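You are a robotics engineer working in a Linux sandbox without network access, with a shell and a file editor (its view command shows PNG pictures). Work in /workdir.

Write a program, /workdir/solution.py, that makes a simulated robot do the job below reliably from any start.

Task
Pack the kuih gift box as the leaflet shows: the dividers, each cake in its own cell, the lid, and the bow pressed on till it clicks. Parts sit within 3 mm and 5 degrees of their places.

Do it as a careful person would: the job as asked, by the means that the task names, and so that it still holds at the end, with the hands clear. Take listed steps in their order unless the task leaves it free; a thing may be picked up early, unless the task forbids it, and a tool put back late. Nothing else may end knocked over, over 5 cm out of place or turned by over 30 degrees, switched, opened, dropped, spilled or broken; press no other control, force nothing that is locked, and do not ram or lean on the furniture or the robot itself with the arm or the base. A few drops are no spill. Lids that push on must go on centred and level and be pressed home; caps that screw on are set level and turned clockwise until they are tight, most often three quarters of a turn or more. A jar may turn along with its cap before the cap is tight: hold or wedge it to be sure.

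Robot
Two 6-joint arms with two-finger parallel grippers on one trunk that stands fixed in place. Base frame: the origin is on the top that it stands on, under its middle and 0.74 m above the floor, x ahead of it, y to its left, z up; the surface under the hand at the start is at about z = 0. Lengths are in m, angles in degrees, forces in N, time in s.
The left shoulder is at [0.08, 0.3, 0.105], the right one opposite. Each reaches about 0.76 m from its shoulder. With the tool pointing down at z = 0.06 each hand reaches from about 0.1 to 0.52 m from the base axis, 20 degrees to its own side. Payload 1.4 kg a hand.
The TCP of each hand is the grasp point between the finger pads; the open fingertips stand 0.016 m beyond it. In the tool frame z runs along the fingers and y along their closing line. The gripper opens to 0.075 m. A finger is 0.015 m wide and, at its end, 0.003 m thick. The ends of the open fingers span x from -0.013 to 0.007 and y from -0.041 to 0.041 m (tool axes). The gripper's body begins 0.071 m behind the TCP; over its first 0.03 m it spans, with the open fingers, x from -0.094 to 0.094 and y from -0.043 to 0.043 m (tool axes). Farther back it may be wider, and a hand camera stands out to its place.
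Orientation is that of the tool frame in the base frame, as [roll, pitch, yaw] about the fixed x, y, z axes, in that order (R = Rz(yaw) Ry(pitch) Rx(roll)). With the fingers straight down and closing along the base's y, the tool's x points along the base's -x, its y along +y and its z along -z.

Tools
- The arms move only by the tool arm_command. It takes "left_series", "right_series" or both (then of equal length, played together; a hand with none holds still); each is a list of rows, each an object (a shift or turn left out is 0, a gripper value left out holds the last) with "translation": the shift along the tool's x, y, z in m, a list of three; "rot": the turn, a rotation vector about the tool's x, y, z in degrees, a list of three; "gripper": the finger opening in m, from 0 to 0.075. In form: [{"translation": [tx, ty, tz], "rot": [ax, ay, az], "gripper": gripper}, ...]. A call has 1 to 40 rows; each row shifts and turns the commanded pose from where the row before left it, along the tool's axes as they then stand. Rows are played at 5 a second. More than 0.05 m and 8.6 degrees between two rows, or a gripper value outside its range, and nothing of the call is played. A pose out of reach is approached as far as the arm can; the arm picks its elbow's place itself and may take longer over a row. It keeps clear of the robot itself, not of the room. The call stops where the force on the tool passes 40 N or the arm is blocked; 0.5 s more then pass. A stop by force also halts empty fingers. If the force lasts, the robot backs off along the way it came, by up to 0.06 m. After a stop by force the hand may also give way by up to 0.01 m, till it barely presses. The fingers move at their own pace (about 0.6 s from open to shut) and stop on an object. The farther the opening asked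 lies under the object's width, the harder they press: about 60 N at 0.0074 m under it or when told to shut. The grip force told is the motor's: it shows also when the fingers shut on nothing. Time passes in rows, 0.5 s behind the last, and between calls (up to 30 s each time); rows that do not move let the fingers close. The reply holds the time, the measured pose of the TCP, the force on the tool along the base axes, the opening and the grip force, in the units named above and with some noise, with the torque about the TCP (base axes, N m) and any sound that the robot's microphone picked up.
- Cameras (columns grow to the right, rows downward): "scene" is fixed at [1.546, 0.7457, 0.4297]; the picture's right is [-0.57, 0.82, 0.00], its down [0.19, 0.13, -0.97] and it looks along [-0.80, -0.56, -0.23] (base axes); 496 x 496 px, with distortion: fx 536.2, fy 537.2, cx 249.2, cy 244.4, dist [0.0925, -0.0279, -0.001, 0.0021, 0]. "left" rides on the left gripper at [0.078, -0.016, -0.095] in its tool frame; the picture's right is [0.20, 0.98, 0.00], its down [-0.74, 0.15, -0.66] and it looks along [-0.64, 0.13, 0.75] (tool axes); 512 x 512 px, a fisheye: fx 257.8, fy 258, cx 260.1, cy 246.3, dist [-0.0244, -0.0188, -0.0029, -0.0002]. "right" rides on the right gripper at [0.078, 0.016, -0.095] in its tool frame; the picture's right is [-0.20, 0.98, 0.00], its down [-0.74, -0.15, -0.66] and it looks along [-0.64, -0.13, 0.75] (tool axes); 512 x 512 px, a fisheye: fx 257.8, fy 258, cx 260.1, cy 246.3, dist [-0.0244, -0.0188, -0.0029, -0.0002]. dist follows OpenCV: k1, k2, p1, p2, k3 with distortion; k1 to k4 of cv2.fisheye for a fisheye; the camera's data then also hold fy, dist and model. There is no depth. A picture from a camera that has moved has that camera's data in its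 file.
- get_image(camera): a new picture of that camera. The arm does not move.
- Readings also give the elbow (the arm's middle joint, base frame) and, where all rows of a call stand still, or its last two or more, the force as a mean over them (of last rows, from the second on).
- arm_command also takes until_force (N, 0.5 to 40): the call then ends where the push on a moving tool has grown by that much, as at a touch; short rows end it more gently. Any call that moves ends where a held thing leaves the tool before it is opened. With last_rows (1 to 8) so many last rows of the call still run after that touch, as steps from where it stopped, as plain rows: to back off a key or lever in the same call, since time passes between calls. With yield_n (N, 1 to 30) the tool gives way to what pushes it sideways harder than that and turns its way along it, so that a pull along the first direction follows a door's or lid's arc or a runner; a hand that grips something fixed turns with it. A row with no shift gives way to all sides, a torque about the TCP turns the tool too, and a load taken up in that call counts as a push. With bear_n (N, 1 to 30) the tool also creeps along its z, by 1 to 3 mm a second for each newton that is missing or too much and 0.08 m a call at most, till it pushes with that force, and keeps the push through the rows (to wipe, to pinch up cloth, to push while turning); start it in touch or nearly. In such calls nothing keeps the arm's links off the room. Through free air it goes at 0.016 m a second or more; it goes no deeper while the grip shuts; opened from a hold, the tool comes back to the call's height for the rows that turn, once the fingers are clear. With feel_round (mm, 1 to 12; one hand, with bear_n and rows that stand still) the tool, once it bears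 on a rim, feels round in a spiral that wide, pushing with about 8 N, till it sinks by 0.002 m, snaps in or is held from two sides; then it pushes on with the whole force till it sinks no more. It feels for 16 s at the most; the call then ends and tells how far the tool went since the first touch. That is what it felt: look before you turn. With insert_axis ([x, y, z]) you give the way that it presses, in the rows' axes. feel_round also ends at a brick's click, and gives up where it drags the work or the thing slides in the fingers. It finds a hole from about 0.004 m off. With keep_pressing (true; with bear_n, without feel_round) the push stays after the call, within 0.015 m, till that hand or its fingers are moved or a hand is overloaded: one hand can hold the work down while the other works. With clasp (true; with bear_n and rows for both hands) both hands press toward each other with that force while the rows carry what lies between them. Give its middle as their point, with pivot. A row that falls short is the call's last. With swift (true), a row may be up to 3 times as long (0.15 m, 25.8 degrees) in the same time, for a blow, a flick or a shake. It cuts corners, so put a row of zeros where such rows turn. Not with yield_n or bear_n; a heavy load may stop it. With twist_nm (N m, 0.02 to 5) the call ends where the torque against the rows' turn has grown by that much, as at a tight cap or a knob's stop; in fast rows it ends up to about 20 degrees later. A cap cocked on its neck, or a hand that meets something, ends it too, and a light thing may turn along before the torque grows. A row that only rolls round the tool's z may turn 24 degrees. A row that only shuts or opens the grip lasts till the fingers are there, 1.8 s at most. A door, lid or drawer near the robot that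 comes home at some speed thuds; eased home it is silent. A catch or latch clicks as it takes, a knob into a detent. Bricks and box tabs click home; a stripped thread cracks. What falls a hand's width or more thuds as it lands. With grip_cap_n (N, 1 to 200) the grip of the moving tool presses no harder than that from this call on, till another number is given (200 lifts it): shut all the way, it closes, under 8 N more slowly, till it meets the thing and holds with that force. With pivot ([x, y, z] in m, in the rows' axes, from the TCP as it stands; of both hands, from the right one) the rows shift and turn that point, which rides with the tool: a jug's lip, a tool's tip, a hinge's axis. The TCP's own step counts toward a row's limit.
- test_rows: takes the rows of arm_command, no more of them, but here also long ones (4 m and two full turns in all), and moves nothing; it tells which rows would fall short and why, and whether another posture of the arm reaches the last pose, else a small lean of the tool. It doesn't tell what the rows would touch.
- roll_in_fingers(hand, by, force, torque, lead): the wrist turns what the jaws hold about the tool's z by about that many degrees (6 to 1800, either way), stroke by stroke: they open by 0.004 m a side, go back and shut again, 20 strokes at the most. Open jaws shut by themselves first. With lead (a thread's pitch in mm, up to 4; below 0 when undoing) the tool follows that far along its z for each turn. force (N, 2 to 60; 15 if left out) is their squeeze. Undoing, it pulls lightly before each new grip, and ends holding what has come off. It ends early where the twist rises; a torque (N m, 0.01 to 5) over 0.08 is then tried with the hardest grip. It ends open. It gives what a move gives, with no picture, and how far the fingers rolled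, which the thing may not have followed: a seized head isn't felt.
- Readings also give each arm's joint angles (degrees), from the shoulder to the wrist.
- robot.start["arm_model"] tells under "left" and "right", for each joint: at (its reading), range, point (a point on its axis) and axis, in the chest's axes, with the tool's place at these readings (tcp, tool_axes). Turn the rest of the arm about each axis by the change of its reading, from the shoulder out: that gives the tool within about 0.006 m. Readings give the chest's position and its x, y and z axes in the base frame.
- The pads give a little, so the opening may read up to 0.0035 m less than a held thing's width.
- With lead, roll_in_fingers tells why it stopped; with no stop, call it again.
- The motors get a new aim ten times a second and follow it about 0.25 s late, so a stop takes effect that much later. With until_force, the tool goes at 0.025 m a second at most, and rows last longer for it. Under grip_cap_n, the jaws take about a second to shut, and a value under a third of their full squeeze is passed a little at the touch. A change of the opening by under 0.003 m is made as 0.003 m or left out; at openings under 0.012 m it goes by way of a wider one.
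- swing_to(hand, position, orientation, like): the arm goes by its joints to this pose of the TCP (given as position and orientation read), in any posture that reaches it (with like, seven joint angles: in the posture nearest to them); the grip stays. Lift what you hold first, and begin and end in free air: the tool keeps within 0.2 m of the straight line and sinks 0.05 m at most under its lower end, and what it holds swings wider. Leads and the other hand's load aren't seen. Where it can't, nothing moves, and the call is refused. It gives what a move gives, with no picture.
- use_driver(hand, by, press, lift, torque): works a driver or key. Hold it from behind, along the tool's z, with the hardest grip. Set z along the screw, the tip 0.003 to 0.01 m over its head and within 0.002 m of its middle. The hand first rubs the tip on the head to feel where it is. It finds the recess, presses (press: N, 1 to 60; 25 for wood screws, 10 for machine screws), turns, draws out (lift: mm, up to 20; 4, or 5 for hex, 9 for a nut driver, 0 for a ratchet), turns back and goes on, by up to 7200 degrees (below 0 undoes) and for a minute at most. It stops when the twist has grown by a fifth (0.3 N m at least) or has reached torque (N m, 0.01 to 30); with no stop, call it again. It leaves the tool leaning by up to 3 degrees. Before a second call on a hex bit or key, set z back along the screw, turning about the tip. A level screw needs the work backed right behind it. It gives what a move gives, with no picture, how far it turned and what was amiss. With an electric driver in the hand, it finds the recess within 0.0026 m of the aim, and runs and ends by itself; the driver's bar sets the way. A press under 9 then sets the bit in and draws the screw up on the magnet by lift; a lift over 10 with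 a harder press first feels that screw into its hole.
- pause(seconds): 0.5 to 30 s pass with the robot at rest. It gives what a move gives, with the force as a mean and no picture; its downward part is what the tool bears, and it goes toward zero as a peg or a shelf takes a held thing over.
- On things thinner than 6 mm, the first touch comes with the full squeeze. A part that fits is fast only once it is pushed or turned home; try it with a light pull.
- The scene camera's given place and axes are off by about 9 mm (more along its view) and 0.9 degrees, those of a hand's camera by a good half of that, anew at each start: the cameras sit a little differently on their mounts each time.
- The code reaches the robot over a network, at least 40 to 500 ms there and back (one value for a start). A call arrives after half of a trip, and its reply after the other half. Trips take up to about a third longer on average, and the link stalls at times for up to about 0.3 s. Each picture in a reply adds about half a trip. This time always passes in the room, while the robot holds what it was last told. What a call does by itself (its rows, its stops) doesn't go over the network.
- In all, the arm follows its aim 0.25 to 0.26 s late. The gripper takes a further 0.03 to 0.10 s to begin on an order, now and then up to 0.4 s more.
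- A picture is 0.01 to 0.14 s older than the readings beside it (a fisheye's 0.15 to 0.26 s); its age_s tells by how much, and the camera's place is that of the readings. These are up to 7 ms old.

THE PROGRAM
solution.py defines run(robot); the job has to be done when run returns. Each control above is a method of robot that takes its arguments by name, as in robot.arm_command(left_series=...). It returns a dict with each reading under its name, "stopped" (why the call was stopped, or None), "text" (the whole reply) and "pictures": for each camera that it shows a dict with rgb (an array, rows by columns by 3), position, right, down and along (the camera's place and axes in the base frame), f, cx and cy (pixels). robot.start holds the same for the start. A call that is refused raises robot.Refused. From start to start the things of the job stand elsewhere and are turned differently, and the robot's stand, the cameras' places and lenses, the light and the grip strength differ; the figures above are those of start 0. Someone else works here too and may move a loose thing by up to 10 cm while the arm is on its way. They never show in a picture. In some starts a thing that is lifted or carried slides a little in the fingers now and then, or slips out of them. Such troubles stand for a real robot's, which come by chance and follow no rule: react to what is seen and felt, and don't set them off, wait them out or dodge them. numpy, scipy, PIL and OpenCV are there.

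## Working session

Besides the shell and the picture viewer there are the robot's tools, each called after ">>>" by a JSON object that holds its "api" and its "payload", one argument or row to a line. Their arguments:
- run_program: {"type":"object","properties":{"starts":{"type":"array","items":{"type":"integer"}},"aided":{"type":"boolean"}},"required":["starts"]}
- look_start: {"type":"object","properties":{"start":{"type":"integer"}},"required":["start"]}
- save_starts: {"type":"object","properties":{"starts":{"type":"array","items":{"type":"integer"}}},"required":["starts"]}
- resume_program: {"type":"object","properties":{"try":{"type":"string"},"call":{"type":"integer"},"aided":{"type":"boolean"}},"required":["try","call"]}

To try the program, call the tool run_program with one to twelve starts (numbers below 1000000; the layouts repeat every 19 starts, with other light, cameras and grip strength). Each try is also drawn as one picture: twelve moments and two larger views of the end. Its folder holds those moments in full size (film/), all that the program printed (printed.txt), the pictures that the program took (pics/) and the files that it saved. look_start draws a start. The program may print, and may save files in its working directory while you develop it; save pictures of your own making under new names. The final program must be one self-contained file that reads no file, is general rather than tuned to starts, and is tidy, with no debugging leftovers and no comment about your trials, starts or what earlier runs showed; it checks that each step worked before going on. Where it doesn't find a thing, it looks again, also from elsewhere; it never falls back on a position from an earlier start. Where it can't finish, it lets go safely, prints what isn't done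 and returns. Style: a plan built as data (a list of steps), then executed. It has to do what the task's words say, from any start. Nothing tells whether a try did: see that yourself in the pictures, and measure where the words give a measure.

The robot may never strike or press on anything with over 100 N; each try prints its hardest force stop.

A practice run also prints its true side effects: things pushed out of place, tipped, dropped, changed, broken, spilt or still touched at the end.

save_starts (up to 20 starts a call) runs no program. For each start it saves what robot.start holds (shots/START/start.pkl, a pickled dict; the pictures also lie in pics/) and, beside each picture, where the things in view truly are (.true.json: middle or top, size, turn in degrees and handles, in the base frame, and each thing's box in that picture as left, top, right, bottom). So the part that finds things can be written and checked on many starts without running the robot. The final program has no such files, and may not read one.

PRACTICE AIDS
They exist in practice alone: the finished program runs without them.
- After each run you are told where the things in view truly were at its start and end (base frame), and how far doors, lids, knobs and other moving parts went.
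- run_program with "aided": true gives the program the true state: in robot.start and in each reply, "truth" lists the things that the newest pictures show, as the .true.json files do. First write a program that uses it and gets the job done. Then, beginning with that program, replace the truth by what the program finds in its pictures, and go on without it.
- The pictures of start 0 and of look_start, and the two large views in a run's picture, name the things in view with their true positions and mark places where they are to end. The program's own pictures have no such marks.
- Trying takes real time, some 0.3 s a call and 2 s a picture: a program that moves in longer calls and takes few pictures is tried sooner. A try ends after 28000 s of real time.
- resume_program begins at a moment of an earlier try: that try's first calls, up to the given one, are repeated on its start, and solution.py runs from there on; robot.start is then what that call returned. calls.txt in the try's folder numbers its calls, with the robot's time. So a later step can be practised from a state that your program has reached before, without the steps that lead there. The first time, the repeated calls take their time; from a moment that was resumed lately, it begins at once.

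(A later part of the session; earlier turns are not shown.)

```bash
cd /workdir; ls; ls runs; wc -l dev/src/*.py; cat runs/011_start0/log.txt | tail -80
```

```text
dev
pics
runs
shots
solution.py
start0
002_start1
003_start0
004_start0
005_start0
006_start0
007_start0
007_start14
007_start8
008_start0
008_start14
009_start20
009_start21
009_start25
009_start26
009_start28
009_start30
009_start34
009_start35
009_start36
010_start0
011_start0
  179 dev/src/a_geometry.py
  165 dev/src/b_things.py
  256 dev/src/c_seeing.py
  152 dev/src/d_belief.py
   77 dev/src/e_eye.py
  110 dev/src/f_arm.py
  161 dev/src/g_world.py
  153 dev/src/h_moves.py
  173 dev/src/i_ways.py
  103 dev/src/j_work.py
   25 dev/src/k_plan.py
 1554 total
  1 t2 l 9 p [276.9 299.3 319.4] lag [-0.4 -0.2  1.3] F [1.5 3.2 3.6] w74.9 g0.1   miss [-0.3  1.1 -0.3] 0.5
  2 t5 r 9 p [ 273.1 -255.1  319.8] lag [-1.2 -0.2  0.8] F [0.7 1.6 4.1] w74.9 g0.1   miss [ 0.6 -0.5  0.2] 0.4
  3 t6 l 1 p [278.1 300.1 317.9] lag [-0.1 -0.6  0.8] F [-0.6  0.  -2. ] w74.9 g0.0   miss [ 0.8  0.4 -1.8] 0.5
look 1 left   
  5 t9 l 8 p [286.8 134.  252.4] lag [-0.4 -0.2 -0.7] F [-1.1  0.5 -1.8] w49.9 g0.0   miss [ 0.2 -0.5 -0.4] 0.4
look 2 left   
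  7 t13 l 7 p [168.4  45.1 253.2] lag [-0.8 -0.6  0.5] F [ 0.4  1.2 -2.2] w30.1 g0.1   miss [-0.8  0.7  0.5] 0.4
look 3 left   
  9 t16 l 8 p [299.7 123.6 329.3] lag [ 1.2 -0.   0.1] F [-2.7  0.  -4.6] w15.0 g0.0   miss [-1.1  1.5  1.3] 0.5
look 4 left   
  11 t19 l 10 p [335.1 350.  255.3] lag [-0.5  0.3 -1.5] F [-3.3 -1.7 -4.3] w74.9 g0.0   miss [ 0.8 -0.   0.4] 0.5
look 5 left   
  13 t21 l 6 p [255.7 299.  329.2] lag [-1.  -0.4  0.2] F [ 0.6 -0.2 -0.1] w74.9 g0.0   miss [ 0.3 -0.9  0.7] 0.7
  14 t22 r 2 p [ 277.2 -299.2  319.5] lag [ 0.1 -0.3 -0.2] F [ 1.6 -2.4  3.5] w74.9 g0.0   miss [-0.1  0.5 -0.2] 0.3
look 6 right   
  16 t25 r 8 p [ 289.9 -134.3  252.1] lag [-1.   0.8 -0.6] F [-1.7 -3.6 -5. ] w49.9 g0.0   miss [ 0.8 -0.  -0.5] 0.3
look 7 right   
  18 t27 r 6 p [171.7 -48.4 251.8] lag [-1.6 -0.9  0. ] F [2.5 1.4 1.5] w30.1 g0.1   miss [ 0.2 -0.6  0.7] 0.3
look 8 right  MISSED pc 
  20 t30 r 8 p [ 301.2 -125.2  326.3] lag [ 0.4 -0.4  0.4] F [1.5 0.5 1.9] w15.0 g0.1   miss [-0.8 -0.2  1. ] 0.4
look 9 right  MISSED pc 
  22 t33 r 7 p [ 255.5 -301.2  326.1] lag [-1.   0.1 -0.9] F [1.1 2.4 3.1] w15.0 g0.2   miss [-1.1 -1.1  0.8] 0.5
surveyed
STEP 0 yellow divider left 2.465352345643766 [  60.    -0.    24.  -161.1    0.    80.3]
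  23 t40 l 17 p [684.6 128.2  73.7] lag [ 0.4 -2.5 -1.2] F [-14.5   4.1  -2.2] w16.6 g0.1   miss [ 0.1  1.2 -1.1] 0.2
look 10 left yd:86/146/893/108 MISSED pc 
  25 t42 l 6 p [701.8 125.4  42.1] lag [ 0.3 -0.9 -2.1] F [-4.   1.2 -0.3] w16.6 g0.1   miss [-0.6  2.1 -1.5] 0.6
look 11 left yd:77/86/1069/109 MISSED pc 
  27 t44 l 2 p [705.1 125.9  30.5] lag [-0.2  0.5 -5. ] F [-0.5  0.2  1. ] w16.6 g0.2   miss [0.2 0.7 0.6] 0.3
  28 t45 l 2 p [706.  126.   28.6] lag [-1.   0.9 -2.9] F [ 0.3 -1.1  0.5] w2.2 g60.3  
  29 t48 l 10 p [684.7 130.8  71.7] lag [-0.8 -1.   4.9] F [ 6.5 -1.9  0.3] w2.2 g59.7   miss [ 0.6 -0.  -1.8] 0.0
look 12 left yd:79/90/477/98 MISSED pc inhand [ -17.6    0.2   60.5 -160.9    0.3   80.5]
  31 t52 l 14 p [433.8  -3.5  73. ] lag [-0.7 -1.3  5.4] F [ 5.3 -3.3  0.7] w2.2 g60.0   miss [-0.2 -0.1 -3. ] 0.3
look 13 left yd:50/92/489/99 box:82/910/28104/138 MISSED pc inhand [ -17.6    0.2   60.5 -160.9    0.3   80.5]
  33 t54 l 5 p [427.9   1.2  66.2] lag [-0.3 -1.3 -0.9] F [-1.4  1.3 -0.2] w2.2 g60.7   miss [ 0.4  1.7 -1.5] 0.2
look 14 left yd:57/86/493/106 box:81/870/25030/139 MISSED pc inhand [ -17.6    0.2   60.5 -160.9    0.2   80.7]
  35 t55 l 1 p [427.7   0.5  63.4] lag [-0.4 -0.9 -2.4] F [ 2.4 -2.4  1. ] w2.2 g59.7   miss [-0.1  0.8 -0.7] 0.2
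  36 t56 l 1 p [427.6   0.5  63. ] lag [ 0.1 -0.6 -1.1] F [-1.4  0.7 -0.5] w2.2 g60.3   miss [-0.7  0.1 -1. ] 0.3
  37 t57 l 1 p [428.2   0.5  63.9] lag [-0.2 -0.6  0.6] F [ 0.7 -0.6 -0.5] w2.2 g60.1   miss [-0.1  0.1 -0.2] 0.3
look 15 left yd:55/88/486/107 box:85/855/25627/138 MISSED pc inhand [ -17.5    0.2   60.5 -160.8    0.1   80.7]
  39 t58 l 1 p [427.9   0.7  62.6] lag [-0.5 -1.4  0.3] F [ 4.3 -4.3 -0.5] w2.2 g60.2   miss [-0.1  0.6 -0.5] 0.2
  40 t60 l 6 p [436.1  -5.5  62.2] lag [ 0.4 -0.8 -1.6] F [-2.5  0.1 -0.9] w2.2 g60.6   miss [-0.4  1.4 -0.9] 0.2
  41 t63 l 13 p [434.9  -4.3  34.5] lag [-0.2  1.3 -4.3] F [ 0.8 -1.4  1.1] w2.2 g59.8   miss [-0.5 -1.3  1.3] 0.5
look 16 left box:99/500/23770/134 MISSED pc inhand [ -17.5    0.2   60.5 -160.8    0.1   80.7]
  43 t65 l 2 p [435.1  -3.6  33.2] lag [-0.6  0.9 -3. ] F [-0.8  0.   0.5] w11.2 g0.1  
  44 t67 l 9 p [421.1   5.5  83.8] lag [ 0.2 -1.2  4.4] F [ 0.2  0.1 -1.5] w11.2 g0.0   miss [-0.5  0.6 -1.3] 0.1
look 17 left yd:46/96/397/99 box:83/825/23455/137 MISSED pc 
ERR [-1.2  0.8  8.6 -0.2  0.5  0.4]
STEP 1 yellow divider left 2.5485493467742795 [  60.    -0.    24.  -161.1    0.    80.3]
  46 t70 l 10 p [678.4  96.8  74.5] lag [ 0.1 -0.  -3.3] F [-13.4   4.5  -2.1] w17.0 g0.0   miss [ 0.   2.2 -0.1] 0.3
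look 18 left yd:82/142/893/107 MISSED pc 
  48 t73 l 6 p [695.6  94.5  43.6] lag [ 2.   1.  -3.7] F [-5.5  1.8 -0.6] w17.0 g0.1   miss [-2.3  0.3  0. ] 0.4
look 19 left yd:74/88/982/109 MISSED pc 
  50 t75 l 2 p [701.2  94.   35.2] lag [-0.1  0.5 -7.9] F [ 9.2 -3.5  1.1] w17.0 g0.1   miss [0.9 0.4 5.3] 0.2
  51 t75 l 1 p [701.   94.5  30.9] lag [0.4 0.2 2.7] F [12.6 -4.9  0.7] w17.0 g0.0   miss [ 0.3 -0.3  0.9] 0.4
  52 t76 l 1 p [699.5  92.8  27.2] lag [ 0.1  0.6 -1. ] F [ 9.7 -3.3  0.2] w17.0 g0.0   miss [-1.1 -1.4 -2.7] 0.3
  53 t77 l 1 p [699.3  91.7  27.4] lag [2.2 1.8 6.9] F [-13.6   5.1  -1.5] w17.0 g0.0   miss [-0.8 -1.1 -2.5] 0.3
  54 t78 l 1 p [699.1  93.2  28.4] lag [ 0.9  1.9 -2.1] F [-12.3   5.   -1. ] w17.0 g0.0   miss [-1.   0.7 -1.5] 0.3
  55 t79 l 2 p [700.2  94.3  28.7] lag [-0.5  1.1 -2.8] F [ 0.1 -0.1  0.3] w12.8 g60.1  
```

```bash
cd /workdir/dev; cat src/a_geometry.py src/b_things.py
```

```text
import functools
import itertools
from dataclasses import dataclass

import cv2
import numpy as np
from scipy.sparse.csgraph import dijkstra
from scipy.spatial import ConvexHull
from scipy.spatial.transform import Rotation

DEBUG = False
MM = 0.001
DEG = np.pi / 180


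# ---------------------------------------------------------------- rigid motions

def frame(p=(0, 0, 0), R=np.eye(3)):
    """The 4 x 4 pose with origin p and axes R; either may be a stack."""
    p, R = np.asarray(p, float), np.asarray(R, float)
    T = np.zeros(np.broadcast_shapes(p.shape[:-1], R.shape[:-2]) + (4, 4))
    T[..., :3, :3], T[..., :3, 3], T[..., 3, 3] = R, p, 1
    return T


def about(axis, angle):
    """The turn about the x, y or z axis (0, 1, 2), as a pose."""
    angle = np.asarray(angle, float)
    T, i, j = np.zeros(angle.shape + (4, 4)), (axis + 1) % 3, (axis + 2) % 3
    T[..., axis, axis] = T[..., 3, 3] = 1
    T[..., i, i] = T[..., j, j] = np.cos(angle)
    T[..., j, i], T[..., i, j] = np.sin(angle), -np.sin(angle)
    return T


def shift(x=0., y=0., z=0.):
    return frame(np.stack(np.broadcast_arrays(x, y, z), -1))


def flat(x, y, yaw=0., z=0.):
    return shift(x, y, z) @ about(2, yaw)


def yaw_of(T):
    return np.arctan2(T[..., 1, 0], T[..., 0, 0])


def inv(T):
    R = np.swapaxes(T[..., :3, :3], -1, -2)
    return frame(-(R @ T[..., :3, 3:])[..., 0], R)


def apply(T, points):
    """Points (n x 3) carried by a pose, or by each of a stack of poses."""
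    return np.asarray(points) @ np.swapaxes(T[..., :3, :3], -1, -2) + T[..., None, :3, 3]


def twist(x):
    """The pose for six numbers: a shift and a rotation vector."""
    x = np.array(x, float)
    return frame(x[..., :3], Rotation.from_rotvec(x[..., 3:]).as_matrix())


def untwist(T):
    return np.concatenate([T[..., :3, 3], Rotation.from_matrix(T[..., :3, :3]).as_rotvec()], -1)


def adjoint(T):
    """Carries a small twist from a pose's own axes to its parent's."""
    R, A = T[:3, :3], np.zeros((6, 6))
    A[:3, :3], A[3:, 3:], A[:3, 3:] = R, R, np.cross(T[:3, 3], R.T).T
    return A


def norm(v):
    return np.linalg.norm(v, axis=-1)


def unit(v):
    return v / (norm(v)[..., None] + 1e-12)


def wrap(angle, period=2 * np.pi):
    return (angle + period / 2) % period - period / 2


def spread(*values):
    """Six standard deviations, given in mm and degrees."""
    return np.array(values) * np.repeat([MM, DEG], 3)


# ---------------------------------------------------------------- shapes

class Shape:
    """A union of convex solids, each given as (stuff, corners in mm[, whether its outline is used])."""

    def __init__(self, solids):
        self.solids = solids
        self.stuff = np.array([STUFF.index(solid[0]) for solid in solids])
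        self.corners = [np.array(solid[1], float) * MM for solid in solids]
        planes, edges, owners = [], [], []
        for k, (solid, V) in enumerate(zip(solids, self.corners)):
            hull = ConvexHull(V)
            planes.append(np.unique(hull.equations.round(6) + 0., axis=0))
            for i, (triangle, neighbours) in enumerate(zip(hull.simplices, hull.neighbors)):
                for corner, j in enumerate(neighbours):
                    a, b = hull.equations[[i, j], :3]
                    if j > i and a @ b < .9999:
                        edges.append([*V[np.delete(triangle, corner)], a, b])
                        owners.append(k)
        self.planes = np.array([np.resize(p, (max(map(len, planes)), 4)) for p in planes])
        self.edges, self.owners = np.array(edges), np.array(owners)
        self.traced = np.array([len(solid) < 3 or solid[2] for solid in solids])
        every = np.concatenate(self.corners)
        self.low, self.high = every.min(0), every.max(0)
        self.middle, self.radius = (self.low + self.high) / 2, norm(self.high - self.low) / 2

    def hit(self, eye, rays):
        """How far along each ray the shape begins (inf if it is missed), and the stuff met there."""
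        far, stuff = np.full(len(rays), np.inf), np.zeros(len(rays), int)
        near = norm(np.cross(self.middle - eye, unit(rays))) < self.radius
        if near.any():
            slope = np.tensordot(rays[near], self.planes[..., :3], (1, 2))
            t = -(self.planes @ np.r_[eye, 1]) / np.where(slope == 0, 1e-12, slope)
            enter, leave = np.where(slope < 0, t, 0).max(-1), np.where(slope >= 0, t, np.inf).min(-1)
            enter = np.where((enter < leave) & (enter > 0), enter, np.inf)
            far[near], stuff[near] = enter.min(1), self.stuff[enter.argmin(1)]
        return far, stuff

    def gap(self, pose, balls):
        """The least room between the shape and each set of balls (x, y, z, radius), never overstated."""
        local = (balls[..., :3] - pose[:3, 3]) @ pose[:3, :3]
        far = norm(np.maximum(abs(local - self.middle) - (self.high - self.low) / 2, 0))
        near = far < balls[..., 3] + .03
        if near.any():
            sides = (np.tensordot(local[near], self.planes[..., :3], (1, 2)) + self.planes[..., 3]).max(-1).min(-1)
            far[near] = np.where(far[near] > 0, np.maximum(far[near], sides), sides)
        return (far - balls[..., 3]).min(-1)

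    def balls(self):
        """Small balls strung along the shape's edges."""
        points = np.concatenate([np.linspace(a, b, int(norm(b - a) / .015) + 2) for a, b in self.edges[:, :2]])
        points = points[np.unique((points / .008).round(), axis=0, return_index=True)[1]]
        return np.insert(points, 3, MM, 1)


def carry(T, balls):
    centres = apply(T, balls[:, :3])
    return np.concatenate([centres, np.broadcast_to(balls[:, 3:], centres.shape[:-1] + (1,))], -1)


def between(start, end, parts):
    """Poses at these parts of the straight way from one pose to another."""
    parts = np.asarray(parts, float)[:, None]
    turn = twist(parts * untwist(frame(R=end[:3, :3] @ start[:3, :3].T)))[:, :3, :3]
    return frame(start[:3, 3] + parts * (end - start)[:3, 3], turn @ start[:3, :3])


def brick(xs, ys, zs):
    return list(itertools.product(xs, ys, zs))


def lathe(profile, sides=16):
    """Corners of a round solid with this (radius, height) profile."""
    angles = np.arange(sides) * 2 * np.pi / sides
    grow = 2 / (1 + np.cos(np.pi / sides))
    return [(grow * r * np.cos(a), grow * r * np.sin(a), z) for r, z in profile for a in angles]


def slab(half, corner, zs):
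    """Corners of a square layer with cut corners."""
    return [(sx * x, sy * y, z) for sx, sy, z in brick((1, -1), (1, -1), zs)
            for x, y in ((half, half - corner), (half - corner, half))]


def fourfold(solids):
    return [(stuff, apply(about(2, k * np.pi / 2), corners), *rest)
            for k in range(4) for stuff, corners, *rest in solids]
# Colours as they look where the table has the first of them.
COLOUR = dict(table=(185, 150, 140), far=(170, 168, 152), hand=(55, 52, 50), card=(50, 47, 44), floor=(58, 55, 52),
              rib=(140, 122, 75), wood=(100, 70, 36), lemon=(165, 122, 38), white=(175, 168, 152),
              gold=(175, 130, 45), steel=(130, 122, 115), leaf=(58, 98, 35), pink=(205, 100, 135),
              yellow=(160, 115, 30), blue=(78, 98, 158), green=(74, 135, 48), red=(160, 40, 28),
              rice=(125, 122, 102), ribbon=(32, 100, 55), paper=(205, 203, 190), print=(95, 92, 82))
STUFF = list(COLOUR)

PITCH = 61 * MM            # from cell to cell of the box
FLOOR = 4 * MM             # top of the box's floor
RIM = 38 * MM
LENGTH = 179 * MM          # of a divider
HEIGHT = 22 * MM


def box_shape():
    wall = [(x, side * y, z) for side in (1, -1) for z in (3, 37.5) for x, y in ((90, 90), (92.6, 91), (91.8, 91.8))]
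    ribs = [('rib', [(x, slot + side * y, z) for x in (85.2, 90)
                     for y, z in ((2.1, 6), (5, 6), (2.1, 24.8), (4.4, 29.8), (5, 29.8))])
            for slot in (-30.5, 30.5) for side in (1, -1)]
    return Shape([('floor', brick((-90, 90), (-90, 90), (0, 6)), False)] + fourfold([('card', wall)] + ribs))


def divider_shape(stuff):
    return Shape([(stuff, [(side * x, y, z) for side in (1, -1) for y in (-1.5, 1.5)
                           for x, z in ((87, 0), (89.5, 2.3), (89.5, 20.5), (88, 22))])])


def rack_shape():
    blocks = [('wood', brick((x - 8, x + 8), (y - 5, y + 5), (6, 13.5)), False) for x in (-65, 65) for y in (-48, -16, 16, 48)]
    return Shape([('wood', brick((-76.4, 76.4), (-62.8, 55.8), (0, 6)))] + blocks)


def cake_shape(*layers):
    return Shape([(stuff, slab(16, 2.1, zs)) for stuff, zs in layers])


def on_leaflet(u, v, out=0):
    """The point u mm from the leaflet's left edge and v mm up from its foot; x points out of its face."""
    return out - .485 * v, u - 214, .875 * v


STEP_PICTURES = [[(u + 102.5 * (k % 4), v - 88 * (k // 4)) for u, v in ((46, 249), (98, 237), (77, 191), (24, 207))]
                 for k in range(7)]
PICTURES = STEP_PICTURES + [[(90, 87), (158, 72), (133, 12), (66, 32)], [(283, 12), (352, 12), (352, 81), (283, 81)]]


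def leaflet_shape():
    board = [on_leaflet(*corner) for corner in brick((0, 428), (0, 303), (-3, 0))]
    return Shape([('paper', board)] + [('print', [on_leaflet(u, v, out) for u, v in picture for out in (0, .3)])
                                       for picture in PICTURES])


# A finger from its tip back: tool z, x of its back edge, and y of its inner and outer faces (mm).
FINGER = [(14, -1, .2, 2.7), (8, -10, .2, 3.8), (0, -17, .2, 5.3), (-9, -25.6, .8, 6.7), (-16, -31.7, 1.2, 8.7),
          (-28, -43, 2, 13.8), (-40, -52, 2.5, 18.7), (-49, -58, 2.5, 22.5), (-72, -75, 2.5, 24)]
FRONT = 7                  # tool x of the fingers' front faces (mm)


@functools.lru_cache(64)
def hand_shape(opening):
    """The gripper at an opening given in mm."""
    fingers = [('hand', [(x, side * (opening / 2 + y), z) for z, back, inner, outer in FINGER[i:i + 2]
                         for x, y in ((FRONT, 0), (FRONT, outer), (back, inner), (back, inner + 1))], i < 7)
               for side in (1, -1) for i in range(len(FINGER) - 1)]
    return Shape(fingers + [('hand', brick((-90, 8), (-70, 70), (-112, -64)), False),
                            ('hand', brick((-70, -7), (-32, 32), (-220, -112)), False)])


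@functools.lru_cache(64)
def hand_balls(opening, camera_y):
    """Balls (x, y, z, radius) that fill the gripper and its camera at an opening given in mm."""
    table, balls = np.array(FINGER, float)[::-1], []
    for z in (13, 8, 2, -5, -13, -23, -36, -52):
        back, outer = (np.interp(z, table[:, 0], table[:, column]) for column in (1, 3))
        for x, r in ((FRONT - outer / 2, outer / 2), ((FRONT + back) / 2, outer / 3), (back + 2, 2)):
            balls += [(x, side * (opening / 2 + r), z, r) for side in (1, -1)]
    balls += [(x, y, -88, 24) for x in (-68, -44, -20) for y in (-35, 0, 35)]
    balls += [(-44, 0, -125, 36), (-44, 0, -166, 42), (-80, 0, -166, 32)]
    balls += [(78, camera_y, -95, 16), (52, camera_y, -112, 11), (26, camera_y / 2, -122, 11), (4, 0, -128, 14)]
    return np.array(balls) * MM


SHAPES = {
    'box': box_shape(),
    'yellow divider': divider_shape('lemon'),
    'white divider': divider_shape('white'),
    'rack': rack_shape(),
    'leaflet': leaflet_shape(),
    'tray': Shape([('leaf', brick((-102, 102), (-102, 102), (0, 4)))] + fourfold(
        [('steel', [(x, side * (x - 2), z) for side in (1, -1) for x, z in ((102, 0), (102, 4), (109, 11), (112, 10))])])),
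    'pink cake': cake_shape(('pink', (0, 28))),
    'yellow cake': cake_shape(('yellow', (0, 28))),
    'blue cake': cake_shape(('blue', (0, 10)), ('rice', (10, 16)), ('blue', (16, 28))),
    'green cake': cake_shape(('rice', (0, 16)), ('green', (16, 28))),
    'red cake': Shape([('red', lathe([(15.9, 0), (17.5, 8), (16.7, 15), (13.4, 21), (5, 26)]))]),
    'lid': Shape(fourfold([('gold', [(x, side * x, z) for x in (88.8, 92.9) for side in (1, -1) for z in (16, 16.3)])])
                 + [('gold', lathe([(14.2, 16), (14.2, 17.6)])), ('gold', lathe([(7.8, 17.6), (7.8, 31.3), (6.8, 32.3)]))]),
    'bow': Shape([('ribbon', lathe([(12.3, 0), (12.3, 17.2)])),
                  ('ribbon', lathe([(18, 17.2), (22.7, 22), (22.6, 27), (17, 32), (8, 36.8)]))]),
}

SLOTS = [('yellow divider', -48), ('yellow divider', -16), ('white divider', 16), ('white divider', 48)]
SHAPES['full rack'] = Shape(SHAPES['rack'].solids + [(stuff, np.add(corners, (0, y, 6)))
                                                     for kind, y in SLOTS for stuff, corners in SHAPES[kind].solids])

# What an arm has to keep clear of, where that is more than the eye makes out.
BULKS = {
    'lid': Shape([('gold', brick((-97, 97), (-97, 97), (0, 16))), ('gold', lathe([(8, 16), (8, 32)], 8))]),
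    'leaflet': Shape([('paper', [on_leaflet(u, v, 2) for u in (-4, 432) for v in (0, 307)] + brick([-195], (-216, 216), [0])),
                      ('far', brick((-400, -245), (-1500, 1500), (0, 1500)))]),
    'red cake': Shape([('red', lathe([(17.5, 0), (17.5, 26)], 8))]),
    'bow': Shape([('ribbon', lathe([(12.3, 0), (22.7, 20), (22.7, 30), (8, 37)], 8))]),
}
BULKS = SHAPES | BULKS
TRUNK = Shape([('hand', np.add(lathe([(50, 0), (50, 120)], 8), (30, 20, 0))),
               ('hand', np.add(lathe([(35, 120), (60, 900)], 8), (30, 20, 0)))]
              + [('hand', brick((0, 120), (y - 60, y + 60), (0, 90))) for y in (-300, 300)])


def square(half, z, count=4):
    """Points spread along the sides of a square."""
    side = [(half, y, z) for y in np.linspace(-half, half, 2 * count + 1)[1::2]]
    return np.concatenate([apply(about(2, k * np.pi / 2), side) for k in range(4)])


def ring(radius, z, count=12):
    return lathe([(radius, z)], count)


def cake_look(tint):
    return 0, [(tint, True, ring(7, 22, 6)), (tint, False, ring(36, 14))]


def divider_look(tint):
    along = np.linspace(-70, 70, 8)
    return 180, [(tint, True, [(0, 0, 14)]), (tint, True, brick(along, [0], [14])),
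                 (tint, False, brick(along, (-25, 25), [14])), (tint, False, brick((-115, 115), [0], [14]))]


# How each kind is first spotted: the turn after which it repeats (0: no turn is tried), and rows of
# (tint, whether these points have it, points in mm). The first row holds for any turn.
LOOKS = {
    'box': (0, [('dark', True, ring(75, 25)), ('dark', False, ring(145, 19, 24))]),
    'tray': (90, [('green', True, ring(40, 4) + ring(90, 4)), ('green', True, square(90, 4, 6)),
                  ('green', False, square(125, 8, 6))]),
    'full rack': (360, [('yellow', True, ring(30, 10)), ('yellow', True, brick((-50, -25, 0, 25, 50), (-48, -16), [20])),
                        ('pale', True, brick((-70, -35, 0, 35, 70), (16, 48), [22])),
                        ('table', True, brick((-115, 115), (-48, 0, 48), [10]) + brick((-50, 0, 50), (-90, 90), [8]))]),
    'lid': (90, [('yellow', True, ring(3, 24, 4)), ('gilt', True, square(91, 16, 8)), ('gilt', False, square(55, 16))]),
    'leaflet': (360, [('paper', True, [(-5, 0, 25)]), ('table', True, [(25, y, 0) for y in range(-200, 201, 50)]),
                      ('paper', False, [on_leaflet(*np.mean(picture, 0)) for picture in PICTURES]),
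                      ('paper', True, [on_leaflet(*np.mean(picture, 0) + (du, 0)) for picture in PICTURES
                                       for du in (-50, 50)])]),
    'bow': (0, [('ribbon', True, ring(10, 25, 6)), ('ribbon', False, ring(42, 20))]),
    'green cake': (0, [('green', True, ring(7, 28, 6)), ('pale', True, brick([17], (-8, 0, 8), (5, 9, 13))),
                       ('bright', True, ring(7, 28, 6))]),
    **{tint + ' cake': cake_look(tint) for tint in ('pink', 'yellow', 'blue', 'red')},
    'yellow divider': divider_look('yellow'),
    'white divider': divider_look('pale'),
}
# The tint of each stuff, and the share of its pixels that usually shows it.
TINT_OF = dict(card=('dark', .7), lemon=('yellow', .9), white=('pale', .7), gold=('gilt', .55), leaf=('green', .7),
               pink=('pink', .55), yellow=('yellow', .95), blue=('blue', .9), green=('green', .9), rice=('pale', .7),
               red=('red', .85), ribbon=('ribbon', .8), paper=('pale', .95))
```

```bash
cd /workdir/dev; cat src/c_seeing.py src/d_belief.py
```

```text
# ---------------------------------------------------------------- pictures

PALETTE = np.array(list(COLOUR.values()), float)
SCATTER = .3 ** 2 * PALETTE[:, :, None] * PALETTE[:, None] + 9 ** 2 * np.eye(3)


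def contrasts():
    """For each pair of stuffs, the mix of red, green and blue that steps by one between them in any shade."""
    step = PALETTE[:, None] - PALETTE
    mix = np.linalg.solve(SCATTER[:, None] + SCATTER, step[..., None])[..., 0]
    power = (mix * step).sum(-1, keepdims=True)
    return mix / np.maximum(power, 1.5), np.clip(power[..., 0] / 8, .1, 1) * (power[..., 0] > .2)


CONTRAST, PLAINNESS = contrasts()
HUES = dict(blue=(90, 165, .25), pink=(10, 65, .33), red=(-40, 10, .5), yellow=(-102, -45, .27),
            green=(-142, -102, .3), ribbon=(-178, -138, .3))    # from and to in degrees, least saturation


class View:
    """A fisheye picture, balanced on the table's colour. Points are given in the camera's axes."""

    def __init__(self, picture, pose, balance):
        self.focus = np.array([picture['f'], picture['fy']])
        self.centre, self.bend = np.array([picture['cx'], picture['cy']]), np.r_[picture['dist'][::-1], 1]
        rgb = picture['rgb'].astype(np.float32)
        self.pixels = np.dstack(np.meshgrid(*map(np.arange, rgb.shape[1::-1])))
        self.lit = (norm(self.pixels - self.centre) < 262).astype(np.uint8)
        self.clear = self.lit.copy()
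        self.balance = self.table_colour(rgb[::4, ::4], pose, balance)
        self.image = rgb * (PALETTE[0] / self.balance).astype(np.float32)

    def table_colour(self, rgb, pose, known):
        rays = self.rays(self.pixels[::4, ::4]) @ pose[:3, :3].T
        red, green, blue = np.moveaxis(rgb + 1, -1, 0)
        pink = ((rays[..., 2] < -pose[2, 3]) & (green > 50) & (red > 1.06 * green) & (red < 1.5 * green)
                & (red * blue > 1.02 * green ** 2) & (blue < 1.15 * green))
        if pink.sum() < 100:
            return known
        return np.median(rgb[pink & (green >= np.median(green[pink]))], axis=0)

    def project(self, points):
        r = np.hypot(points[..., 0], points[..., 1]) + 1e-12
        angle = np.arctan2(r, points[..., 2])
        scale = angle * np.polyval(self.bend, np.minimum(angle, 1.3) ** 2) / r
        return points[..., :2] * scale[..., None] * self.focus + self.centre

    def rays(self, pixels):
        xy = (pixels - self.centre) / self.focus
        angle = r = norm(xy)[..., None] + 1e-12
        for _ in range(6):
            angle = r / np.polyval(self.bend, np.minimum(angle, 1.3) ** 2)
        return np.concatenate([xy * np.sin(angle) / r, np.cos(angle)], -1)

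    @staticmethod
    def sample(image, pixels, how=cv2.INTER_LINEAR):
        count = pixels.size // 2
        spots = np.zeros((count // 512 + 1, 512, 2), np.float32)
        spots.reshape(-1, 2)[:count] = pixels.reshape(-1, 2)
        values = cv2.remap(image, spots, None, how).reshape((-1,) + image.shape[2:])
        return values[:count].reshape(pixels.shape[:-1] + image.shape[2:])

    def sees(self, pixels):
        return self.sample(self.clear, pixels, cv2.INTER_NEAREST) > 0

    def cover(self, shape, pose, margin=3):
        """Marks the pixels as hidden that a shape stands in front of."""
        t = np.linspace(0, 1, 6)[:, None, None]
        for k in range(len(shape.stuff)):
            edges = shape.edges[shape.owners == k]
            points = (edges[:, 0] * (1 - t) + edges[:, 1] * t).reshape(-1, 3)
            hull = cv2.convexHull(self.project(apply(pose, points)).round().astype(np.int32))
            cv2.fillConvexPoly(self.clear, hull, 0)
            cv2.polylines(self.clear, [hull], True, 0, 2 * margin)

    def soft(self):
        return cv2.GaussianBlur(self.image, None, 1.5)

    def tints(self):
        """For each tint a picture that tells how much each pixel has it, from 0 to 1."""
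        image = cv2.GaussianBlur(self.image, None, .7)
        red, green, blue = np.moveaxis(np.log(image + 8), -1, 0)
        warm, cool, light = red - green - .08, blue - green + .06, image.mean(-1)
        hue, strength = np.arctan2(cool, warm) / DEG, np.hypot(warm, cool)
        tints = {name: (hue > low) & (hue < high) & (strength > least) for name, (low, high, least) in HUES.items()}
        tints.update(table=(warm > .065) & (warm < .32) & (abs(cool + .03) < .14) & (light > 60),
                     dark=(light < 70) & (strength < .35), pale=(warm < .07) & (strength < .38) & (light > 55),
                     bright=np.clip(image[..., 1] / cv2.blur(image[..., 1], (25, 25)) - .8, 0, .5) * 2,
                     gilt=np.clip((cv2.medianBlur(cool, 5) + cv2.blur(cool, (15, 15))) / 2 - cool - .02, 0, .08) / .08)
        tints['paper'] = tints['pale'] & (light > .7 * cv2.dilate(light, np.ones((31, 31))))
        return {name: cv2.GaussianBlur(tint.astype(np.float32), None, .8) for name, tint in tints.items()}

    def spot(self, look, camera, free, places, count):
        """The likeliest poses of a thing with this look at the given places, judged by the free pixels."""
        period, rows = look
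        free = free.astype(np.float32)

        def rate(poses, tint, wanted, points):
            pixels = self.project(apply(inv(camera) @ poses, np.array(points) * MM))
            seen, has = self.sample(free, pixels), self.sample(self.tints[tint], pixels)
            return ((seen * (has if wanted else 1 - has)).mean(-1) + .05) / (seen.mean(-1) + .25)

        poses = flat(*places.T, np.arctan2(*(camera[:2, 3] - places).T[::-1]))
        poses = poses[rate(poses, *rows[0]) > .45]
        if period == 360:
            poses = poses[np.argsort(norm(poses[:, :3, 3] - camera[:3, 3]))[:1500]]
        turns = about(2, np.arange(0, period or 1, 6) * DEG)
        scores = np.ones((len(turns), len(poses)))
        for done, row in enumerate(rows, 1):
            alive = np.nonzero(scores > .3 ** done * .5)
            scores[alive] *= rate(poses[alive[1]] @ turns[alive[0]], *row)
            scores[scores < .45 ** len(rows)] = 0
        found, apart = [], max(norm(np.array(rows[1][2])[:, :2]).mean() * MM / 2, .03)
        while len(found) < count and scores.size and scores.max() > 0:
            turn, place = np.unravel_index(scores.argmax(), scores.shape)
            found.append((poses[place] @ turns[turn], scores.max() ** (1 / len(rows))))
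            scores[:, norm(poses[:, :3, 3] - poses[place, :3, 3]) < apart] = 0
        return found

    def agreement(self, shape, pose, scene):
        """How many pixels of a shape should show, and the share of them that have its tints."""
        corners = self.project(apply(pose, np.concatenate(shape.corners))).clip(0, 511)
        low, size = corners.min(0), np.ptp(corners, axis=0) + 1e-6
        pixels = low + size * np.random.default_rng(0).random((1200, 2))
        pixels = pixels[self.sees(pixels)]
        rays = self.rays(pixels)
        depth, stuff = first_hit([(shape, pose)], rays)
        shows = np.isfinite(depth)
        shows[shows] = depth[shows] < first_hit(scene, rays[shows])[0]
        has = [self.sample(self.tints[tint], pixels[shows & (stuff == STUFF.index(name))]) / usual
               for name, (tint, usual) in TINT_OF.items() if STUFF.index(name) in shape.stuff]
        has = np.concatenate(has + [np.zeros(0)])
        return len(has) * size.prod() / 1200, has.sum() / max(len(has), 1)


def first_hit(scene, rays):
    """Distance and stuff of what each camera ray meets first in a scene: a list of (shape, pose)."""
    depth, stuff = np.full(len(rays), np.inf), np.full(len(rays), STUFF.index('far'))
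    for shape, pose in scene:
        far, met = shape.hit(-pose[:3, 3] @ pose[:3, :3], rays @ pose[:3, :3])
        depth, stuff = np.minimum(depth, far), np.where(far < depth, met, stuff)
    return depth, stuff


class Outline:
    """Points along the visible outline of a shape, with the colour step to be expected across each."""

    def __init__(self, view, shape, pose, scene):
        eye = -pose[:3, 3] @ pose[:3, :3]
        facing = np.einsum('nkj,nj->nk', shape.edges[:, 2:], eye - shape.edges[:, 0])
        rim = (facing[:, 0] * facing[:, 1] < 0) & shape.traced[shape.owners]
        edges, owners = shape.edges[rim], shape.owners[rim]
        lengths = norm(view.project(apply(pose, edges[:, 1])) - view.project(apply(pose, edges[:, 0])))
        ends = np.cumsum(np.minimum(lengths, 300))
        gap = np.clip(ends[-1] / 400, 2, 5)
        steps = np.interp(np.arange(.5 * gap, ends[-1] + gap / 2, gap), np.r_[0, ends], np.arange(len(ends) + 1))
        index = np.minimum(steps.astype(int), len(ends) - 1)
        a, b, n1, n2 = np.moveaxis(edges[index], 1, 0)
        points = a + (b - a) * (steps - index)[:, None]
        out = unit(np.cross(b - a, points - eye))
        out *= np.sign((out * (n1 + n2)).sum(1))[:, None]
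        far = norm(points - eye)
        on, beside = apply(pose, points), apply(pose, points + out * far[:, None] * 1.5 / view.focus[0])
        depth, back = first_hit([(shape, pose), *scene], unit(np.r_[on, beside]))
        stuff, back = shape.stuff[owners[index]], back[len(on):]
        keep = (view.sees(view.project(on)) & (depth[:len(on)] > far - .8 * MM)
                & (depth[len(on):] > far - 4 * MM) & (PLAINNESS[stuff, back] > 0))
        self.view, self.gap = view, gap
        self.points, self.along, self.out = points[keep], unit(b - a)[keep], out[keep]
        self.stuff, self.back = stuff[keep], back[keep]
        self.contrast = CONTRAST[self.stuff, self.back]

    def pixels(self, pose):
        """Where the points lie in the picture, and their outward normals there."""
        at, ahead, outside = (self.view.project(apply(pose, self.points + 1e-4 * step))
                              for step in (0, self.along, self.out))
        normal = unit((ahead - at)[..., ::-1] * [1, -1])
        return at, normal * np.sign(((outside - at) * normal).sum(-1, keepdims=True))

    def score(self, poses, width, most=70):
        """How well the colours on both sides of the outline agree, for each of a stack of poses."""
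        pick = slice(None, None, len(self.points) // most + 1)
        normal = self.pixels(poses[0])[1][pick]
        at = self.view.project(apply(poses, self.points[pick]))
        inside, outside = at - width * normal, at + width * normal
        step = self.view.sample(self.view.soft, inside) - self.view.sample(self.view.soft, outside)
        step = np.clip((step * self.contrast[pick]).sum(-1), -.3, .7) / .7
        return np.where(self.view.sees(inside) & self.view.sees(outside), step, .15).mean(-1)

    def seek(self, pose, reach):
        """For each point the likeliest edge within reach pixels: (place, normal, trust)."""
        at, normal = self.pixels(pose)
        offsets = np.arange(-2 * reach - 4, 2 * reach + 5) / 2
        line = at[:, None] + offsets[:, None] * normal[:, None]
        along = normal[:, None, ::-1] * [1, -1]
        profile = sum(self.view.sample(self.view.image, line + k * along) for k in (-1, 0, 1)) / 3
        profile = np.einsum('nsc,nc->ns', profile, self.contrast)
        profile[~self.view.sees(line)] = np.nan
        slope = (profile[:, :-6] + 2 * profile[:, 1:-5] + profile[:, 2:-4]
                 - profile[:, 4:-2] - 2 * profile[:, 5:-1] - profile[:, 6:]) / 4
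        before, middle, after = slope[:, :-2], slope[:, 1:-1], slope[:, 2:]
        peak = np.where((middle >= before) & (middle > after), middle, 0)
        best = (np.clip(peak, 0, .5) * np.exp(-(offsets[4:-4] / reach) ** 2)).argmax(1)
        a, b, c, peak = (np.nan_to_num(v[np.arange(len(at)), best]) for v in (before, middle, after, peak))
        offset = offsets[4 + best] + .5 * np.clip((a - c) / np.minimum(2 * (a - 2 * b + c), -1e-6), -.5, .5)
        return at + offset[:, None] * normal, normal, np.clip((peak - .05) / .15, 0, 1)


class Match:
    """A shape's pose in a view, found from a guess with this covariance (as a twist in the shape's axes).

    offset is the twist from the guess, weight its information matrix, share the part of the outline seen.
    """

    def __init__(self, view, shape, guess, doubt, scene):
        self.offset, self.weight, self.share, self.length = np.zeros(6), np.zeros((6, 6)), 0., 0.
        trace = lambda: Outline(view, shape, guess @ twist(self.offset), scene)
        outline, prior = trace(), np.linalg.inv(doubt)
        if len(outline.points) < 12:
            return
        self.search(outline, guess, doubt)
        for reach in (5, 4, 3, 2, 2):
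            if reach in (5, 3):
                outline = trace()
            if len(outline.points) < 12:
                return
            edge, normal, trust = outline.seek(guess @ twist(self.offset), reach)
            poses = guess @ twist(self.offset + 1e-6 * np.eye(7, 6, -1))
            misses = ((view.project(apply(poses, outline.points)) - edge) * normal).sum(-1)
            miss, J, step = misses[0], (misses[1:] - misses[0]).T / 1e-6, np.zeros(6)
            for width in np.array([3, 2, 1.5, 1, 1, 1]) * max(reach / 4, .7):
                w = trust / (1 + ((miss + J @ step) / width) ** 2) ** 2 * outline.gap / 10
                self.weight = J.T @ (J * w[:, None])
                step = -np.linalg.solve(self.weight + prior, J.T @ (w * miss) + prior @ self.offset)
            self.offset = self.offset + step
        self.outline, self.miss, self.trust = outline, miss + J @ step, trust
        self.share = np.average(trust * (abs(self.miss) < 1.2), weights=PLAINNESS[outline.stuff, outline.back])
        self.length = len(miss) * outline.gap
        self.pull = prior @ self.offset + self.weight @ self.offset

    def search(self, outline, guess, doubt):
        """Narrows a wide guess down by drawing poses and keeping those that fit the picture best."""
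        draws, prior, cloud = np.random.default_rng(0), np.linalg.inv(doubt), doubt
        for _ in range(5):
            offsets = self.offset + draws.normal(size=(500, 6)) @ np.linalg.cholesky(cloud).T * 1.3
            offsets[0] = self.offset
            poses = guess @ twist(offsets)
            scatter = norm(outline.view.project(apply(poses[:40], outline.points[::5])).std(0)).mean()
            if scatter < 1.8:
                return
            score = outline.score(poses, np.clip(scatter / 5, 1.5, 4))
            best = offsets[np.argsort(.008 * (offsets @ prior * offsets).sum(1) - score)[:15]]
            self.offset = best[:3].mean(0) if scatter < 4 else best[0]
            cloud = .7 * np.cov(best.T) + .1 * cloud
# ---------------------------------------------------------------- what is known

class Belief:
    """One Kalman filter over the errors of both arms, their cameras and the places of all things."""

    def __init__(self):
        self.cover, self.members = np.zeros((0, 0)), []

    def join(self, member, sigma):
        known = len(self.cover)
        self.cover = np.pad(self.cover, (0, len(sigma)))
        self.members.append(member)
        member.slot = slice(known, len(self.cover))
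        self.loosen(member, sigma)

    def loosen(self, member, sigma, keep=1.):
        """Adds doubt to a member's part of the state; keep is how much of the old error lasts."""
        self.cover[member.slot] *= keep
        self.cover[:, member.slot] *= keep
        self.cover[member.slot, member.slot] += np.diag(np.square(sigma))

    def fuse(self, J, weight, pull):
        """Takes in a measurement of J @ state that is given in information form."""
        PJ = self.cover @ J.T
        gain = PJ @ np.linalg.inv(np.eye(len(J)) + weight @ J @ PJ)
        self.cover = self.cover - gain @ weight @ PJ.T
        self.cover = (self.cover + self.cover.T) / 2
        for member in self.members:
            member.correct(gain[member.slot] @ pull)


class Node:
    """A pose that is held relative to a parent node (None: the robot's base frame)."""

    def __init__(self, belief, parent, local, sigma):
        self.belief, self.parent, self.local = belief, parent, local
        belief.join(self, sigma)

    @property
    def pose(self):
        return self.local if self.parent is None else self.parent.pose @ self.local

    def jacobian(self):
        """How the node moves, as a twist in the base frame, with each number of the filter's state."""
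        J = np.zeros((6, len(self.belief.cover))) if self.parent is None else self.parent.jacobian()
        J[:, self.slot] += adjoint(self.pose)
        return J

    def correct(self, change):
        self.local = self.local @ twist(change)

    def put(self, parent, pose, sigma):
        """Starts afresh at this pose in the base frame, riding on another parent."""
        self.parent, self.local = parent, pose if parent is None else inv(parent.pose) @ pose
        self.belief.loosen(self, sigma, keep=0)


class Chain:
    """An arm's nominal kinematics, in closed form and for stacks of poses.

    Joints: heading, shoulder (from upright), elbow (from straight), wrist pitch, wrist yaw, roll.
    """

    def __init__(self, model, chest):
        joints = [0, 1, 3, 4, 5, 6]
        points, axes = np.array(model['point'])[joints] + chest, np.array(model['axis'])[joints]
        tool = frame(np.array(model['tcp']) + chest, np.array(model['tool_axes']).T)
        wrist = points[5] + axes[5] * ((points[4] - points[5]) @ axes[5])
        self.base = points[0] * [1, 1, 0]
        self.shoulder = np.array([norm((points[1] - points[0])[:2]), points[1, 2]])
        self.lengths = norm(np.diff([*points[1:4], wrist], axis=0))
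        self.tip = (tool[:3, 3] - wrist) @ tool[:3, :3]
        sense = np.sign([axes[0, 2], 1, 1, 1, axes[4] @ tool[:3, 0], axes[5] @ tool[:3, 2]])
        travel = (np.array(model['range']).T - model['at'])[:, joints] * DEG
        self.low, self.high = np.sort(self.joints(tool) + sense * travel, axis=0)

    def joints(self, tool):
        """The joint angles for a tool pose; the elbow is straight (0) where it is out of reach."""
        wrist = tool[..., :3, 3] - tool[..., :3, :3] @ self.tip - self.base
        heading = np.arctan2(wrist[..., 1], wrist[..., 0])
        M = about(2, -heading) @ tool
        pitch = np.arctan2(M[..., 0, 2], M[..., 2, 2]) % (2 * np.pi)
        upper, fore, last = self.lengths
        r = norm(wrist[..., :2]) - self.shoulder[0] - last * np.sin(pitch)
        z = wrist[..., 2] - self.shoulder[1] - last * np.cos(pitch)
        elbow = np.arccos(np.clip((r * r + z * z - upper ** 2 - fore ** 2) / (2 * upper * fore), -1, 1))
        lean = np.arctan2(r, z) - np.arctan2(fore * np.sin(elbow), upper + fore * np.cos(elbow))
        return np.stack([heading, lean, elbow, pitch - lean - elbow, -np.arcsin(np.clip(M[..., 1, 2], -1, 1)),
                         np.arctan2(M[..., 1, 0], M[..., 1, 1])], -1)

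    def links(self, q):
        """The places of the shoulder, the elbow and the two wrist joints."""
        angles = np.cumsum(q[..., 1:4], -1)
        steps = self.lengths[:, None] * np.stack([np.sin(angles), np.cos(angles)], -1)
        r, z = np.moveaxis(self.shoulder + np.tri(4, 3, -1) @ steps, -1, 0)
        return self.base + np.stack([r * np.cos(q[..., :1]), r * np.sin(q[..., :1]), z], -1)

    def tool(self, q):
        turn = about(2, q[..., 0]) @ about(1, q[..., 1:4].sum(-1)) @ about(0, q[..., 4]) @ about(2, q[..., 5])
        return frame(self.links(q)[..., 3, :]) @ turn @ frame(self.tip)

    def loads(self, q):
        """The weight's torque on each joint (N m), roughly."""
        links, heading = self.links(q), np.stack([np.cos(q[..., 0]), np.sin(q[..., 0])], -1)
        hand = apply(self.tool(q), [(-.03, 0, -.09)])
        r = (np.concatenate([links, hand], -2)[..., :2] * heading[..., None, :]).sum(-1)
        weights = np.array([0, 10, 7, 6, 7])
        return np.stack([(r[..., k + 1:] - r[..., k:k + 1]) @ weights[k + 1:] for k in range(3)], -1)


class Flange:
    """The tool as it truly stands for given motor angles: joint offsets, sag and a shifted base."""

    LASH = .08 * DEG

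    def __init__(self, belief, chain, q):
        self.chain, self.q, self.lash = chain, q, 0.
        self.base = Node(belief, None, frame(chain.base + [.0028, 0, -.0018]) @ about(1, -.75 * DEG),
                         spread(2, 2, 2, .2, .2, .1))
        self.errors = np.array([0, .2, -.3, 0, 0, 0, .05, .055, .3]) * DEG
        belief.join(self, np.array([.5, .4, .4, 2.8, 1.5, 1.8, .03, .03, .1]) * DEG)
        # The arm is set up so that joint offsets leave the TCP in place when it points down at mid reach.
        middle = chain.joints(frame(chain.base + [.33, 0, .1]) @ about(1, np.pi))
        self.pinned = (chain.tool(middle + 1e-6 * np.eye(6)) - chain.tool(middle))[:, :3, 3].T / 1e-6

    def correct(self, change):
        self.errors = self.errors + change

    def bent(self, q):
        """True minus read joint angles."""
        return self.errors[:6] + (self.errors[6:] * self.chain.loads(q)) @ np.eye(3, 6, 1) + self.lash * np.eye(6)[0]

    def mounting(self):
        return self.base.pose @ frame(-self.chain.base - self.pinned @ self.errors[:6])

    def pose_at(self, q):
        return self.mounting() @ self.chain.tool(q + self.bent(q))

    def joints_for(self, pose):
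        q = self.chain.joints(inv(self.mounting()) @ pose)
        return q - self.bent(q - self.bent(q))

    @property
    def pose(self):
        return self.pose_at(self.q)

    def jacobian(self):
        poses = self.mounting() @ self.chain.tool(self.q + self.bent(self.q) + 1e-6 * np.eye(7, 6, -1))
        screws = untwist(poses[1:] @ inv(poses[0])).T / 1e-6
        J = self.base.jacobian()
        J[:, self.slot] = np.c_[screws - np.eye(6, 3) @ self.pinned, screws[:, 1:4] * self.chain.loads(self.q)]
        return J
```

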